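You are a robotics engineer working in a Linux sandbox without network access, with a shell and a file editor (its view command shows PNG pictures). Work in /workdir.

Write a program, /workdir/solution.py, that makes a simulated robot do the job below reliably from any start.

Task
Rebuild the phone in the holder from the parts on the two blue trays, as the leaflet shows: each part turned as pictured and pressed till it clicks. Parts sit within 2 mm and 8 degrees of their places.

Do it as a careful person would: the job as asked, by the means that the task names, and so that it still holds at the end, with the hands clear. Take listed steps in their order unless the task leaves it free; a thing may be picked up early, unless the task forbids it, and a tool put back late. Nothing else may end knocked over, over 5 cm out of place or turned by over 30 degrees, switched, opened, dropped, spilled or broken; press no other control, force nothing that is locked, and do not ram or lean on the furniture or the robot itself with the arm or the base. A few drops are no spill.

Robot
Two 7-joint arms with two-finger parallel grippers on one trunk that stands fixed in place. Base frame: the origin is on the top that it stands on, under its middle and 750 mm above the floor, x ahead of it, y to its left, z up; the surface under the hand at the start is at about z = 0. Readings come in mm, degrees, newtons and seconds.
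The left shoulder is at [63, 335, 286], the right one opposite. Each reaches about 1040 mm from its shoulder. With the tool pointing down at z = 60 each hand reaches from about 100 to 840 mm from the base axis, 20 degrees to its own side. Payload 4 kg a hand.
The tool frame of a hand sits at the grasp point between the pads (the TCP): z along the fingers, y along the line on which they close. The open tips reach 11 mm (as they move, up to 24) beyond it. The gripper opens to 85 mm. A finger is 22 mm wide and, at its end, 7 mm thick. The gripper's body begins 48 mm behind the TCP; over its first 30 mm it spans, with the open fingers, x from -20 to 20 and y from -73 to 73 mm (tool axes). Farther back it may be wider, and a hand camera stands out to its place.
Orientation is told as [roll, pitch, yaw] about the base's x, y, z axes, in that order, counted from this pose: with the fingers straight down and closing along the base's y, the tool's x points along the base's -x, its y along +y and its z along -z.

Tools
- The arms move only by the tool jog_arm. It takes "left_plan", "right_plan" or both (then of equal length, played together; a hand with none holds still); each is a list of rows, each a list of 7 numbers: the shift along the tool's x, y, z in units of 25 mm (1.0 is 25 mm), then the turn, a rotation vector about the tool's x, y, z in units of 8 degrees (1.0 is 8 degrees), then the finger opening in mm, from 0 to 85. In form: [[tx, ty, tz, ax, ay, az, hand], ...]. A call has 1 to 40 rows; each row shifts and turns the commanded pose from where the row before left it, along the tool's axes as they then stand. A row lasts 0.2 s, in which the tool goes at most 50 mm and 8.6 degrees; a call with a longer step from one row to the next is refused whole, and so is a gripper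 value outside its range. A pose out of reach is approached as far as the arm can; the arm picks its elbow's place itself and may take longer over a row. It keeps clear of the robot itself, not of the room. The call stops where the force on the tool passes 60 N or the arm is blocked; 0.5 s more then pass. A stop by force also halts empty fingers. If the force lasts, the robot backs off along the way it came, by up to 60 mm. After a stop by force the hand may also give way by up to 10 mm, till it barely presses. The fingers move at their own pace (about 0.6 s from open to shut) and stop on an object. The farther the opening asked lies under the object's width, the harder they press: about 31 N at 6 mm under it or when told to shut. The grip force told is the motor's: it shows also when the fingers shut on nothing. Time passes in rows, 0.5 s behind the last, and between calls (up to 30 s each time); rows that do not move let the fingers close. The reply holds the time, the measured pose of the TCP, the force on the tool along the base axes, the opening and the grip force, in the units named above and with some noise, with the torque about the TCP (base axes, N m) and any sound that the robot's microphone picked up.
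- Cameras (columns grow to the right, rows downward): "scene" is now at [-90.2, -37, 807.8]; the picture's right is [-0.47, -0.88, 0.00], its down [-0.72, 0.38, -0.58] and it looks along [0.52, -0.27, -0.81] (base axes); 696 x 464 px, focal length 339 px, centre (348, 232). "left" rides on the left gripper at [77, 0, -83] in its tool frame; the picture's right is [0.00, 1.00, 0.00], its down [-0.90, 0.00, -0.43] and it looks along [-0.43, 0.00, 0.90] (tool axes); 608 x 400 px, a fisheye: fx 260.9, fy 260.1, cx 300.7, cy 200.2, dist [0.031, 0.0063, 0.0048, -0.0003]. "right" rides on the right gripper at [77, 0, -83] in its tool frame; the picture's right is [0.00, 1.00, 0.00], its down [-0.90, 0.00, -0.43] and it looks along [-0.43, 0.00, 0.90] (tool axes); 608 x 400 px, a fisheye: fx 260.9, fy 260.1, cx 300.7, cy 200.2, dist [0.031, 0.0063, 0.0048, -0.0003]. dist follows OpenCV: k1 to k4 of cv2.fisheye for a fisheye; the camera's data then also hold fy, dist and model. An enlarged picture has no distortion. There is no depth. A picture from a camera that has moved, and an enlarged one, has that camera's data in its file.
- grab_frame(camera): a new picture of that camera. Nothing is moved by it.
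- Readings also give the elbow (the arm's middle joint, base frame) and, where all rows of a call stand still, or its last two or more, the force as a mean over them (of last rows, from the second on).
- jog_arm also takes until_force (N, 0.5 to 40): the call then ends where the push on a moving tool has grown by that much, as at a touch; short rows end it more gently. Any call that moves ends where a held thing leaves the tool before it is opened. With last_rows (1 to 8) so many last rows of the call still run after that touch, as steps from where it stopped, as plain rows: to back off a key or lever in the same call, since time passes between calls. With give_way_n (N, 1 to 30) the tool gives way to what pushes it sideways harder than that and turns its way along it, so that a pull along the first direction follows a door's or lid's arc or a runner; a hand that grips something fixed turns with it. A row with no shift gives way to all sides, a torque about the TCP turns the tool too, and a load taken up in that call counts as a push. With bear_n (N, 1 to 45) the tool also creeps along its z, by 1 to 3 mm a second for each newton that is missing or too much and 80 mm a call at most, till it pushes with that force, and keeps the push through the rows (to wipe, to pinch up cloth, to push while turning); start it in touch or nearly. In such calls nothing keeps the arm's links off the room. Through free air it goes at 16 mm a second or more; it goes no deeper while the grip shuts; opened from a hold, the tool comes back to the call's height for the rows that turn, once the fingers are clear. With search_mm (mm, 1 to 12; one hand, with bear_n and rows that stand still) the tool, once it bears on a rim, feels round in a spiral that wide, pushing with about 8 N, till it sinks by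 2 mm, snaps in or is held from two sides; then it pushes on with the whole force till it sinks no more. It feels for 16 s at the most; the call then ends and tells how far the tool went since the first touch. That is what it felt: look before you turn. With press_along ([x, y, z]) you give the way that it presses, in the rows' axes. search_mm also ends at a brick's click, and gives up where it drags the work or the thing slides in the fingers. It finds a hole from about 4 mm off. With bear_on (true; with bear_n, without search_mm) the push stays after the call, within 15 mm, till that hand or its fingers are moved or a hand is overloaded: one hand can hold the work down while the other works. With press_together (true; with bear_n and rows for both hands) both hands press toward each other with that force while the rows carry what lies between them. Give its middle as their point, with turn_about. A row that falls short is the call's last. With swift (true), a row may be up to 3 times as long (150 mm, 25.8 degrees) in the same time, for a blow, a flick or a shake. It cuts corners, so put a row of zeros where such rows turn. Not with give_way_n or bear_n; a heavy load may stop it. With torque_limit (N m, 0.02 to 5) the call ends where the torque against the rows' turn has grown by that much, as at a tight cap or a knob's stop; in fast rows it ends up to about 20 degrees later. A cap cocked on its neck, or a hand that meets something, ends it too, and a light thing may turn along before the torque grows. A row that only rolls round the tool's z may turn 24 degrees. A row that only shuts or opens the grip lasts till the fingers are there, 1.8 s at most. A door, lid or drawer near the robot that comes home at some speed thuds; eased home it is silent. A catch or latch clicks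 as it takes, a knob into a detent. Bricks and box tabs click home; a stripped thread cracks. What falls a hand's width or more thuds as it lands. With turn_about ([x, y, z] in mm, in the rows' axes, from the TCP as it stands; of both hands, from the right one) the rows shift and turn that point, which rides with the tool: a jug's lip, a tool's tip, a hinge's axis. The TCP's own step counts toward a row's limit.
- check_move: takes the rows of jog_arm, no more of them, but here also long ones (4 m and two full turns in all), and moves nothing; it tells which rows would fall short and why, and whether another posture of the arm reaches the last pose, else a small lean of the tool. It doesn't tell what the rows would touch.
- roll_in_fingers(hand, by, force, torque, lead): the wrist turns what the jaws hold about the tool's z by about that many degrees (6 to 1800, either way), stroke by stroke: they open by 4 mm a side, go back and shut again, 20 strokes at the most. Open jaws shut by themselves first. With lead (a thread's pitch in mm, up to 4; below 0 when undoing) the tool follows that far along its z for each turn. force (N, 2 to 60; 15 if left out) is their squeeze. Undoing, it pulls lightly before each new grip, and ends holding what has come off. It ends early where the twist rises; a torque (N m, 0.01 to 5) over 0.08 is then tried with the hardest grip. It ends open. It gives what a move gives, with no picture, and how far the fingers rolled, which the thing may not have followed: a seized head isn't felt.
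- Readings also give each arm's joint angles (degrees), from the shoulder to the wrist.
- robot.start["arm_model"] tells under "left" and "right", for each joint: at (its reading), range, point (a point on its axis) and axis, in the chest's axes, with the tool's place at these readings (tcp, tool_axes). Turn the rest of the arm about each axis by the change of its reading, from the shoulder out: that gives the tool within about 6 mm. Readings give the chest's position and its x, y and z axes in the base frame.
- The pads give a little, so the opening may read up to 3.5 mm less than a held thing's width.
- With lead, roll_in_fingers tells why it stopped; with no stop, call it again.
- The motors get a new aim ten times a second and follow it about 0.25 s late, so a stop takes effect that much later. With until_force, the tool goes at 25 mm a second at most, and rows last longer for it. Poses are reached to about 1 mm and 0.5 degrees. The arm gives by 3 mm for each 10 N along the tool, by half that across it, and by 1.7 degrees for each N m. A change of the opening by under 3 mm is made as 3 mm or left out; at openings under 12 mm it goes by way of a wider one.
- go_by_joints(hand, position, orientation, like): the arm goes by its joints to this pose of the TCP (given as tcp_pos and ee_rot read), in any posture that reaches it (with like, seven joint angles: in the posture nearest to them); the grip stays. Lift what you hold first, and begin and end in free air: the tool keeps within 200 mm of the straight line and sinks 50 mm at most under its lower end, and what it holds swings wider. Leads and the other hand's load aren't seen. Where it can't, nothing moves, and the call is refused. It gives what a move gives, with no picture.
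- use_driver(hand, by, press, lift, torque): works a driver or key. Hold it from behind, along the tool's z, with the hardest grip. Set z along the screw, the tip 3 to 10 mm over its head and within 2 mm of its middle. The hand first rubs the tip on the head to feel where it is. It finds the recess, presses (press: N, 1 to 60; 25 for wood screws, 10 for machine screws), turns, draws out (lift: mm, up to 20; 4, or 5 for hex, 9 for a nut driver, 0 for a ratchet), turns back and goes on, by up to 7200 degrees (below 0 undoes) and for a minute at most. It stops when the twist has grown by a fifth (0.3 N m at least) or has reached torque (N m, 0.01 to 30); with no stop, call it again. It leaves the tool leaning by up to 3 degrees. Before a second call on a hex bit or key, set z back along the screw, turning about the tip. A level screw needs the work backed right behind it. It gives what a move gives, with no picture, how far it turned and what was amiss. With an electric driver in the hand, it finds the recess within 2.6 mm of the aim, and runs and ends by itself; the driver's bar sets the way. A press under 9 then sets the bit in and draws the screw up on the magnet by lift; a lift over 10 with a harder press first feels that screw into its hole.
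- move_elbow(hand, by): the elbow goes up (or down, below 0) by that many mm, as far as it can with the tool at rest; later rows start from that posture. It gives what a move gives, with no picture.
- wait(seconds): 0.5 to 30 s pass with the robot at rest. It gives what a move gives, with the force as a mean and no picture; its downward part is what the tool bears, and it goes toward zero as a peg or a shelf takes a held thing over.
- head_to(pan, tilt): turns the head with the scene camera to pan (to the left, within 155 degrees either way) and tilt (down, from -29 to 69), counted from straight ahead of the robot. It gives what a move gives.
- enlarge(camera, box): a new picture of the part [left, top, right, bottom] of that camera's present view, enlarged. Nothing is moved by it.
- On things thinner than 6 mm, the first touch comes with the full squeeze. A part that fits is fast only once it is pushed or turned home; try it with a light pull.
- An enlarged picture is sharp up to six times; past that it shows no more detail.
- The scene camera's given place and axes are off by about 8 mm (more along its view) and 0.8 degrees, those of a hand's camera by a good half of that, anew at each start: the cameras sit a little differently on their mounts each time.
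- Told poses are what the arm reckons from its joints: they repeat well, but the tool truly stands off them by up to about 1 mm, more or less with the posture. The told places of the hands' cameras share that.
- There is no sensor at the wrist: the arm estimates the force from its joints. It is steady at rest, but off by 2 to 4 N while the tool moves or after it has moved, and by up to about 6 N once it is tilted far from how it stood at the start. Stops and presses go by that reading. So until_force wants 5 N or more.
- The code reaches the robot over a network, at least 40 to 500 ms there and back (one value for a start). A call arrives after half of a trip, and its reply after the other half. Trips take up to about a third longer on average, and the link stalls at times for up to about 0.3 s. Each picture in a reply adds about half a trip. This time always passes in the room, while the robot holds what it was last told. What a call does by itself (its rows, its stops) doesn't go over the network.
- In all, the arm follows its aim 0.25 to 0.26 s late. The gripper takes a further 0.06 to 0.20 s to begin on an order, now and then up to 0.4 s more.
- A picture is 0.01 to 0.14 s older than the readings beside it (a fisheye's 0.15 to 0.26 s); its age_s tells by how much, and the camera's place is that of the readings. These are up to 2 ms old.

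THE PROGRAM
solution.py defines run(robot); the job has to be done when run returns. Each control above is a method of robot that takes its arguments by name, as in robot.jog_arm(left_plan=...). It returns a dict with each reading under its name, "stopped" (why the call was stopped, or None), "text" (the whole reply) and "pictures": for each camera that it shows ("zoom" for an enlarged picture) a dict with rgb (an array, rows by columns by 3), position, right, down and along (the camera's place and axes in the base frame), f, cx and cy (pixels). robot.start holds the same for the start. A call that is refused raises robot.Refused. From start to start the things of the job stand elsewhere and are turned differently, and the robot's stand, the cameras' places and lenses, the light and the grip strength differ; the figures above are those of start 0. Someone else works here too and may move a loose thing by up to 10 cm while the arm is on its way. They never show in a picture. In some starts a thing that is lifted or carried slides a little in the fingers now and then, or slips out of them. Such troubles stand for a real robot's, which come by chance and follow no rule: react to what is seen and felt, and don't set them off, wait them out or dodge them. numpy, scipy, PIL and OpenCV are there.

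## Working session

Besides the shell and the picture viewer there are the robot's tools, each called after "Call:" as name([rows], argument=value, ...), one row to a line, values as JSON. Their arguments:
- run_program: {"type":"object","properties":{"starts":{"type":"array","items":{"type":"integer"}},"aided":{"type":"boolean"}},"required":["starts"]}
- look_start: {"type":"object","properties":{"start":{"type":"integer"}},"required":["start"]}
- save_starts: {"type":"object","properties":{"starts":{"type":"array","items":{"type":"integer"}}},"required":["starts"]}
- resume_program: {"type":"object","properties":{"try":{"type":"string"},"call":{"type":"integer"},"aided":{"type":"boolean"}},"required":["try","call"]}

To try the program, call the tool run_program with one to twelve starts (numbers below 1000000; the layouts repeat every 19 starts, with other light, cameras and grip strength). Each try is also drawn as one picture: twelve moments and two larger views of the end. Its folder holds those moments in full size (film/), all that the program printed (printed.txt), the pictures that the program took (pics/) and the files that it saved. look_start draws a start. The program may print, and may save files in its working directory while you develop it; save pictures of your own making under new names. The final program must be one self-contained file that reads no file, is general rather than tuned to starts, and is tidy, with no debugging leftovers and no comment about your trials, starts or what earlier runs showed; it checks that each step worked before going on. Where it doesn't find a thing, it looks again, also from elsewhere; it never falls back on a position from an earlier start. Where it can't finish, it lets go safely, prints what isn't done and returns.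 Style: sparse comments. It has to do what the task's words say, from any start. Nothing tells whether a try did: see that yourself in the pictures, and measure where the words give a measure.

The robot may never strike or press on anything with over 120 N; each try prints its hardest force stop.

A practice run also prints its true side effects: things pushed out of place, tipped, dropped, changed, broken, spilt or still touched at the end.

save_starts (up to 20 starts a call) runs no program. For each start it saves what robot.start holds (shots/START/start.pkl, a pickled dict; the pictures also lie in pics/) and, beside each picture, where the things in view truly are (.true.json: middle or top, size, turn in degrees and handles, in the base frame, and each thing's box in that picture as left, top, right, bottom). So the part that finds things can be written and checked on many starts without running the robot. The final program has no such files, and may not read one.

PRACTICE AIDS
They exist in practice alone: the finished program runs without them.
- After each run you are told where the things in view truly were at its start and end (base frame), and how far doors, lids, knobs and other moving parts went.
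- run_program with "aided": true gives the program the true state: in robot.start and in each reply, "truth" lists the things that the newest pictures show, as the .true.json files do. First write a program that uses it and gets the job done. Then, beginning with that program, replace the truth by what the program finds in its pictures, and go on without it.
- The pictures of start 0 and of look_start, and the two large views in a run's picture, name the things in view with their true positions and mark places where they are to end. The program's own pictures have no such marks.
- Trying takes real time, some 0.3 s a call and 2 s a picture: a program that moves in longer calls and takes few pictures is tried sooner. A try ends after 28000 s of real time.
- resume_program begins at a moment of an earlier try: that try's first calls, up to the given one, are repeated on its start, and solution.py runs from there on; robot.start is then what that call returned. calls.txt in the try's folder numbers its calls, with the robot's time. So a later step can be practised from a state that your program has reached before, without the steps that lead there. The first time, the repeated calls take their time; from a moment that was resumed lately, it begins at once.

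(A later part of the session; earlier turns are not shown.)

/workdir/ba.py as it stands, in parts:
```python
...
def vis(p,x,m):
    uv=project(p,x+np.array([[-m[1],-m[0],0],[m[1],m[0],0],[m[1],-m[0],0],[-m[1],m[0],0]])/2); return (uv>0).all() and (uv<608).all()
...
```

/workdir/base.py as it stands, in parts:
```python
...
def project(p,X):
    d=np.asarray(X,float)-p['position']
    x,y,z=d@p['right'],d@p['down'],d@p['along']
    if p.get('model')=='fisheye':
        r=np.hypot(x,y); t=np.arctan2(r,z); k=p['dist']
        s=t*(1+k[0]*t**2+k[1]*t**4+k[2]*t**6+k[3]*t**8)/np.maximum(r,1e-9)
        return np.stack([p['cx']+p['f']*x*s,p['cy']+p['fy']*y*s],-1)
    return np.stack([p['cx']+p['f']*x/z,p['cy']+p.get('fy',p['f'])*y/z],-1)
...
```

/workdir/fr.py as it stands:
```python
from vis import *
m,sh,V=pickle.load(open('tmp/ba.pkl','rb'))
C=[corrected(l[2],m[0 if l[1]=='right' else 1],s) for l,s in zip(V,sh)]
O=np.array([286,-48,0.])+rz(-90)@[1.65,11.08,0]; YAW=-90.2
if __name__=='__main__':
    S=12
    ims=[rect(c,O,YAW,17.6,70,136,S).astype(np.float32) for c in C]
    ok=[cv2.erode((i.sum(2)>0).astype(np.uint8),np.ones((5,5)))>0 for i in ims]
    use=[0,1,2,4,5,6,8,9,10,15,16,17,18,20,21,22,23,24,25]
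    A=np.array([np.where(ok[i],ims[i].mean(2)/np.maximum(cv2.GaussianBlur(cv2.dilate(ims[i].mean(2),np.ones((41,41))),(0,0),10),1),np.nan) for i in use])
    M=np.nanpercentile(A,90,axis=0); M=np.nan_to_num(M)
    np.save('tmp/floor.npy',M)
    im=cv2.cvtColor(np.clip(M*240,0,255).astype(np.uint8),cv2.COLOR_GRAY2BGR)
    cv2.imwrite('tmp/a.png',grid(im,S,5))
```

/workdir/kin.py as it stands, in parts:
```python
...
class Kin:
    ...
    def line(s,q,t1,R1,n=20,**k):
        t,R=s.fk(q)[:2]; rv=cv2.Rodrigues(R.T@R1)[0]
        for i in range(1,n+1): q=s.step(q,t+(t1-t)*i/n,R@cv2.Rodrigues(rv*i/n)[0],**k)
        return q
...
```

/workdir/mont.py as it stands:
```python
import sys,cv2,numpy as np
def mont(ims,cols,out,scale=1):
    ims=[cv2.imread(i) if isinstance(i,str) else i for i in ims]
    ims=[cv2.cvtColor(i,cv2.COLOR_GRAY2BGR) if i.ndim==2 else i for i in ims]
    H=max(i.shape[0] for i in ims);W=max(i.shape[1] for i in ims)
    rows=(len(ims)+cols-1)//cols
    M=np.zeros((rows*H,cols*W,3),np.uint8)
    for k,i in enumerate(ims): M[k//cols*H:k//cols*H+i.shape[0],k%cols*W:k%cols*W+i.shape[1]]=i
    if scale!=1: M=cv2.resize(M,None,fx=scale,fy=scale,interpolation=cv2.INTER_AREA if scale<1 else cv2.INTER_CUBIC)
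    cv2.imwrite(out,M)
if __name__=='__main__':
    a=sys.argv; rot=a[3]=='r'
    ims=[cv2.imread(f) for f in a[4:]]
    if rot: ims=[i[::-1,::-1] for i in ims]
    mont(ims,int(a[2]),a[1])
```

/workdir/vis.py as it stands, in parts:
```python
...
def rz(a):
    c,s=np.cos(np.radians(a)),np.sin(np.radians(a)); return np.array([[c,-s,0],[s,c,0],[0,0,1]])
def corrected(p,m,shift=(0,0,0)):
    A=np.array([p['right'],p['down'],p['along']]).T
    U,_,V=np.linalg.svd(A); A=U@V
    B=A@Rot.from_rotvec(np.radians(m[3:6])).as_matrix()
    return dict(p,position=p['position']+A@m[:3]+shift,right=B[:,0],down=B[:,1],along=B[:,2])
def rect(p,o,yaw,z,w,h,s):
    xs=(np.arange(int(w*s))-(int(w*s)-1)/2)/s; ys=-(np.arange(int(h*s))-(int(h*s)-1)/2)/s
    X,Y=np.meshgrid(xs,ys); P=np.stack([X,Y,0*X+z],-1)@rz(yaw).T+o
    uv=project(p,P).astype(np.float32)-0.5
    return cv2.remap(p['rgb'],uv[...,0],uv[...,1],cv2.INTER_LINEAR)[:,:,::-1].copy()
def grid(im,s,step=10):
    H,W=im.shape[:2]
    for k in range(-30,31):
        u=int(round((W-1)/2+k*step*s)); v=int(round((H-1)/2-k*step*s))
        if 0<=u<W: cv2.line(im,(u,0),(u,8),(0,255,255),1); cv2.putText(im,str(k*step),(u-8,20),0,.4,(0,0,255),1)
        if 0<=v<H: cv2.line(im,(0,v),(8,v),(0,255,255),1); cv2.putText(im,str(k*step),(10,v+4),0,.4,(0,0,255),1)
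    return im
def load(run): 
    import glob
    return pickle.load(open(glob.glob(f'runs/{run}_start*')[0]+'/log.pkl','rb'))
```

View /workdir/tmp/a.png

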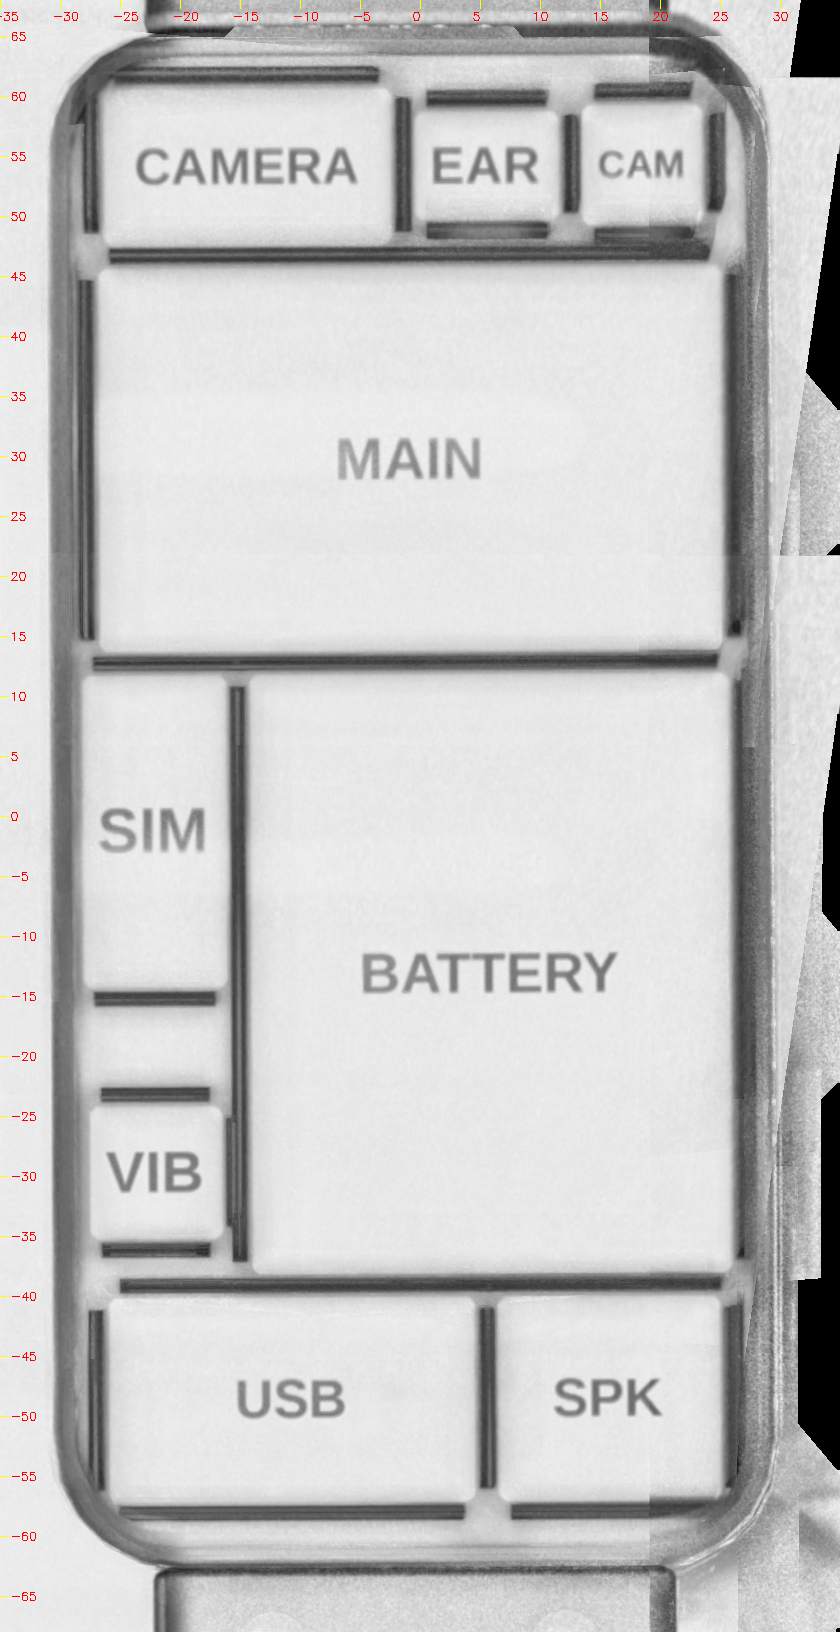

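```bash
cd /workdir; python3 - <<'EOF'
import numpy as np
M=np.load('tmp/floor.npy'); S=12
def runs(p,c):
    d=p<0.62; out=[]; i=0
    while i<len(p):
        if d[i]:
            j=i
            while j<len(p) and d[j]: j+=1
            if i>0 and j<len(p):
                a=i-1+(p[i-1]-.62)/(p[i-1]-p[i]); b=j-1+(.62-p[j-1])/(p[j]-p[j-1])
                if b-a>6: out.append((round(c(a),2),round(c(b),2),'c',round((c(a)+c(b))/2,2)))
            i=j
        else: i+=1
    return out
for y in (58,51,40,20,8,-8,-22,-26,-43,-53):
    v=int(815.5-y*S); print('y',y,[tuple(map(lambda t:t if isinstance(t,str) else float(t),r)) for r in runs(M[v-3:v+4].mean(0),lambda u:(u-419.5)/S)])
for x in (-24.5,-20,-17.8,-8,2,9.5,15.5,21):
    u=int(419.5+x*S); print('x',x,[float(r[3]) for r in runs(M[:,u-2:u+3].mean(1),lambda v:(815.5-v)/S) if abs(r[0]-r[1])<3])
EOF
cat > tmp/side.py <<'EOF'
import sys;sys.path.insert(0,'.')
from fr import *
def vert(p,o,yaw,a,b,z0,z1,s):
    a=np.array(a,float);b=np.array(b,float); n=int(np.linalg.norm(b-a)*s)
    t=np.linspace(0,1,n); zs=np.linspace(z1,z0,int((z1-z0)*s)+1)
    P=np.zeros((len(zs),n,3)); P[...,:2]=a+(b-a)*t[:,None]; P[...,2]=zs[:,None]
    uv=project(p,P@rz(yaw).T+o).astype(np.float32)-.5
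    im=cv2.remap(p['rgb'],uv[...,0],uv[...,1],cv2.INTER_CUBIC)[:,:,::-1].copy()
    im=(255*(im/255.)**.55).astype(np.uint8)
    for z in range(int(z0)+1,int(z1)+1):
        v=int(round((z1-z)*s)); cv2.line(im,(0,v),(n,v),(0,255,255),1) if z%5==0 else [cv2.line(im,(u,v),(u+4,v),(0,255,255),1) for u in range(0,n,40)]
        if z%2==0: cv2.putText(im,str(z),(5,v+4),0,.4,(0,0,255),1)
    return im
if __name__=='__main__':
    mont([vert(C[14],O,YAW,(29.2,35),(29.2,75),8,25,20),vert(C[14],O,YAW,(23.5,35),(23.5,75),8,25,20),vert(C[12],O,YAW,(25,-75),(25,-35),8,25,20),vert(C[12],O,YAW,(21,-80),(21,-40),8,25,20)],2,'tmp/a.png')
EOF
python3 tmp/side.py
```

```text
y 58 [(-30.31999969482422, -26.639999389648438, 'c', -28.479999542236328), (-2.1700000762939453, -0.6000000238418579, 'c', -1.3799999952316284), (11.789999961853027, 13.359999656677246, 'c', 12.569999694824219), (23.739999771118164, 25.489999771118164, 'c', 24.610000610351562), (26.40999984741211, 28.31999969482422, 'c', 27.360000610351562)]
y 51 [(-30.559999465942383, -28.989999771118164, 'c', -29.770000457763672), (-28.190000534057617, -26.579999923706055, 'c', -27.3799991607666), (-2.1600000858306885, -0.6100000143051147, 'c', -1.3799999952316284), (11.829999923706055, 13.369999885559082, 'c', 12.600000381469727), (23.770000457763672, 25.350000381469727, 'c', 24.559999465942383), (27.209999084472656, 28.84000015258789, 'c', 28.030000686645508)]
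y 40 [(-30.610000610351562, -27.010000228881836, 'c', -28.809999465942383), (25.290000915527344, 28.350000381469727, 'c', 26.81999969482422)]
y 20 [(-30.540000915527344, -26.969999313354492, 'c', -28.760000228881836), (25.440000534057617, 28.020000457763672, 'c', 26.729999542236328)]
y 8 [(-30.610000610351562, -28.420000076293945, 'c', -29.520000457763672), (-15.930000305175781, -14.380000114440918, 'c', -15.149999618530273), (25.979999542236328, 29.149999618530273, 'c', 27.559999465942383)]
y -8 [(-30.579999923706055, -28.479999542236328, 'c', -29.530000686645508), (-15.84000015258789, -14.34000015258789, 'c', -15.09000015258789), (26.030000686645508, 29.229999542236328, 'c', 27.6299991607666)]
y -22 [(-30.56999969482422, -28.829999923706055, 'c', -29.700000762939453), (-15.729999542236328, -14.279999732971191, 'c', -15.0), (26.100000381469727, 28.360000610351562, 'c', 27.229999542236328), (30.440000534057617, 31.079999923706055, 'c', 30.760000228881836)]
y -26 [(-30.559999465942383, -28.229999542236328, 'c', -29.399999618530273), (-16.280000686645508, -14.25, 'c', -15.260000228881836), (26.1299991607666, 28.149999618530273, 'c', 27.139999389648438), (30.18000030517578, 30.959999084472656, 'c', 30.56999969482422)]
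y -43 [(-30.40999984741211, -28.56999969482422, 'c', -29.489999771118164), (-27.670000076293945, -26.18000030517578, 'c', -26.920000076293945), (4.840000152587891, 6.349999904632568, 'c', 5.590000152587891), (25.229999542236328, 27.1299991607666, 'c', 26.18000030517578), (27.40999984741211, 28.1200008392334, 'c', 27.760000228881836)]
y -53 [(-30.170000076293945, -27.940000534057617, 'c', -29.059999465942383), (-27.790000915527344, -26.06999969482422, 'c', -26.93000030517578), (4.869999885559082, 6.449999809265137, 'c', 5.659999847412109), (25.270000457763672, 28.1200008392334, 'c', 26.700000762939453), (28.290000915527344, 29.290000915527344, 'c', 28.790000915527344)]
x -24.5 [46.630001068115234, 12.710000038146973, -15.25, -23.239999771118164, -30.93000030517578, -36.16999816894531, -39.20000076293945]
x -20 [65.41000366210938, 61.66999816894531, 53.47999954223633, 46.63999938964844, 12.710000038146973, -15.210000038146973, -23.219999313354492, -36.150001525878906, -39.150001525878906, -58.13999938964844, -62.79999923706055]
x -17.8 [65.37999725341797, 61.65999984741211, 46.650001525878906, 12.720000267028809, -15.220000267028809, -23.209999084472656, -36.150001525878906, -39.13999938964844, -58.130001068115234, -62.779998779296875]
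x -8 [61.7400016784668, 46.70000076293945, 12.770000457763672, -39.099998474121094, -58.08000183105469, -62.75]
x 2 [65.16999816894531, 59.720001220703125, 12.819999694824219, -39.040000915527344, -57.97999954223633, -62.720001220703125]
x 9.5 [65.41000366210938, 59.810001373291016, 54.83000183105469, 12.869999885559082, -38.939998626708984, -57.95000076293945, -62.68000030517578]
x 15.5 [65.47000122070312, 60.31999969482422, 12.90999984741211, -12.59000015258789, -38.90999984741211, -57.88999938964844, -62.79999923706055]
x 21 [60.5099983215332, 13.029999732971191, -38.869998931884766, -57.65999984741211, -61.939998626708984]
```

View /workdir/tmp/a.png

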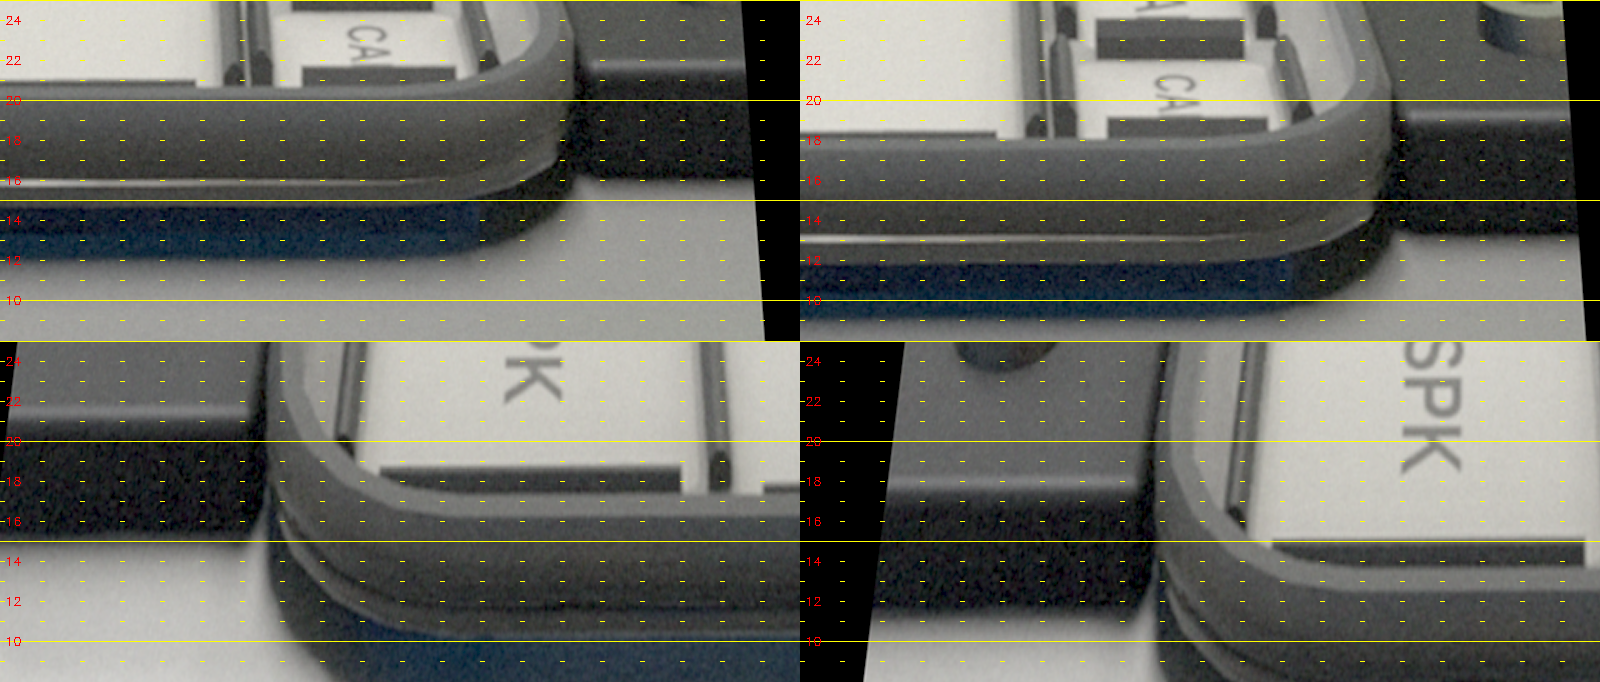

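```bash
cd /workdir
cat > tmp/parts.py <<'EOF'
import sys;sys.path.insert(0,'.')
from vis import *
m,sh,V=pickle.load(open('tmp/ba.pkl','rb'))
PARTS={'rear camera':[345,220,18],'earpiece':[352,158,17.5],'front camera':[358,98,17.5],'shield can':[289,214,15],'charging board':[294,152,15],'loudspeaker':[302,92,18],'sim reader':[234,208,16],'vibration motor':[240,146,17],'port bracket':[247,86,18],'main board':[287,-196,15],'slim battery':[289,-273,18],'flex strip':[199,-268,17],'board cover':[203,-191,18],'teal back cover':[241,-352,19]}
L6=load('006')[:20]; L9=load('009')
if __name__=='__main__':
    ims=[]
    for k,(n,X) in enumerate(PARTS.items()):
        p=corrected([l for l in L6 if l[0]==n][0][2],m[0])
        ims.append(grid(rect(p,np.array(X)*[1,1,0],-84 if k<9 else -93,X[2],40 if k<9 else 60,30 if k<9 else 60,10 if k<9 else 10),10,5))
    mont(ims[:9],3,'tmp/a.png'); mont([ims[9],ims[10],ims[12]],3,'tmp/b.png')
    X=PARTS['teal back cover']; p=corrected(L9[-1][2],m[1]); q=corrected(L9[-3][2],m[1]); 
    mont([grid(rect(p,np.array(X)*[1,1,0],-93,19,70,140,6),6,10),grid(rect(corrected(L9[-4][2],m[1]),np.array(PARTS['flex strip'])*[1,1,0],-93,17,70,140,6),6,10)],2,'tmp/c.png')
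EOF
python3 tmp/parts.py
```

```text
(no output)
```

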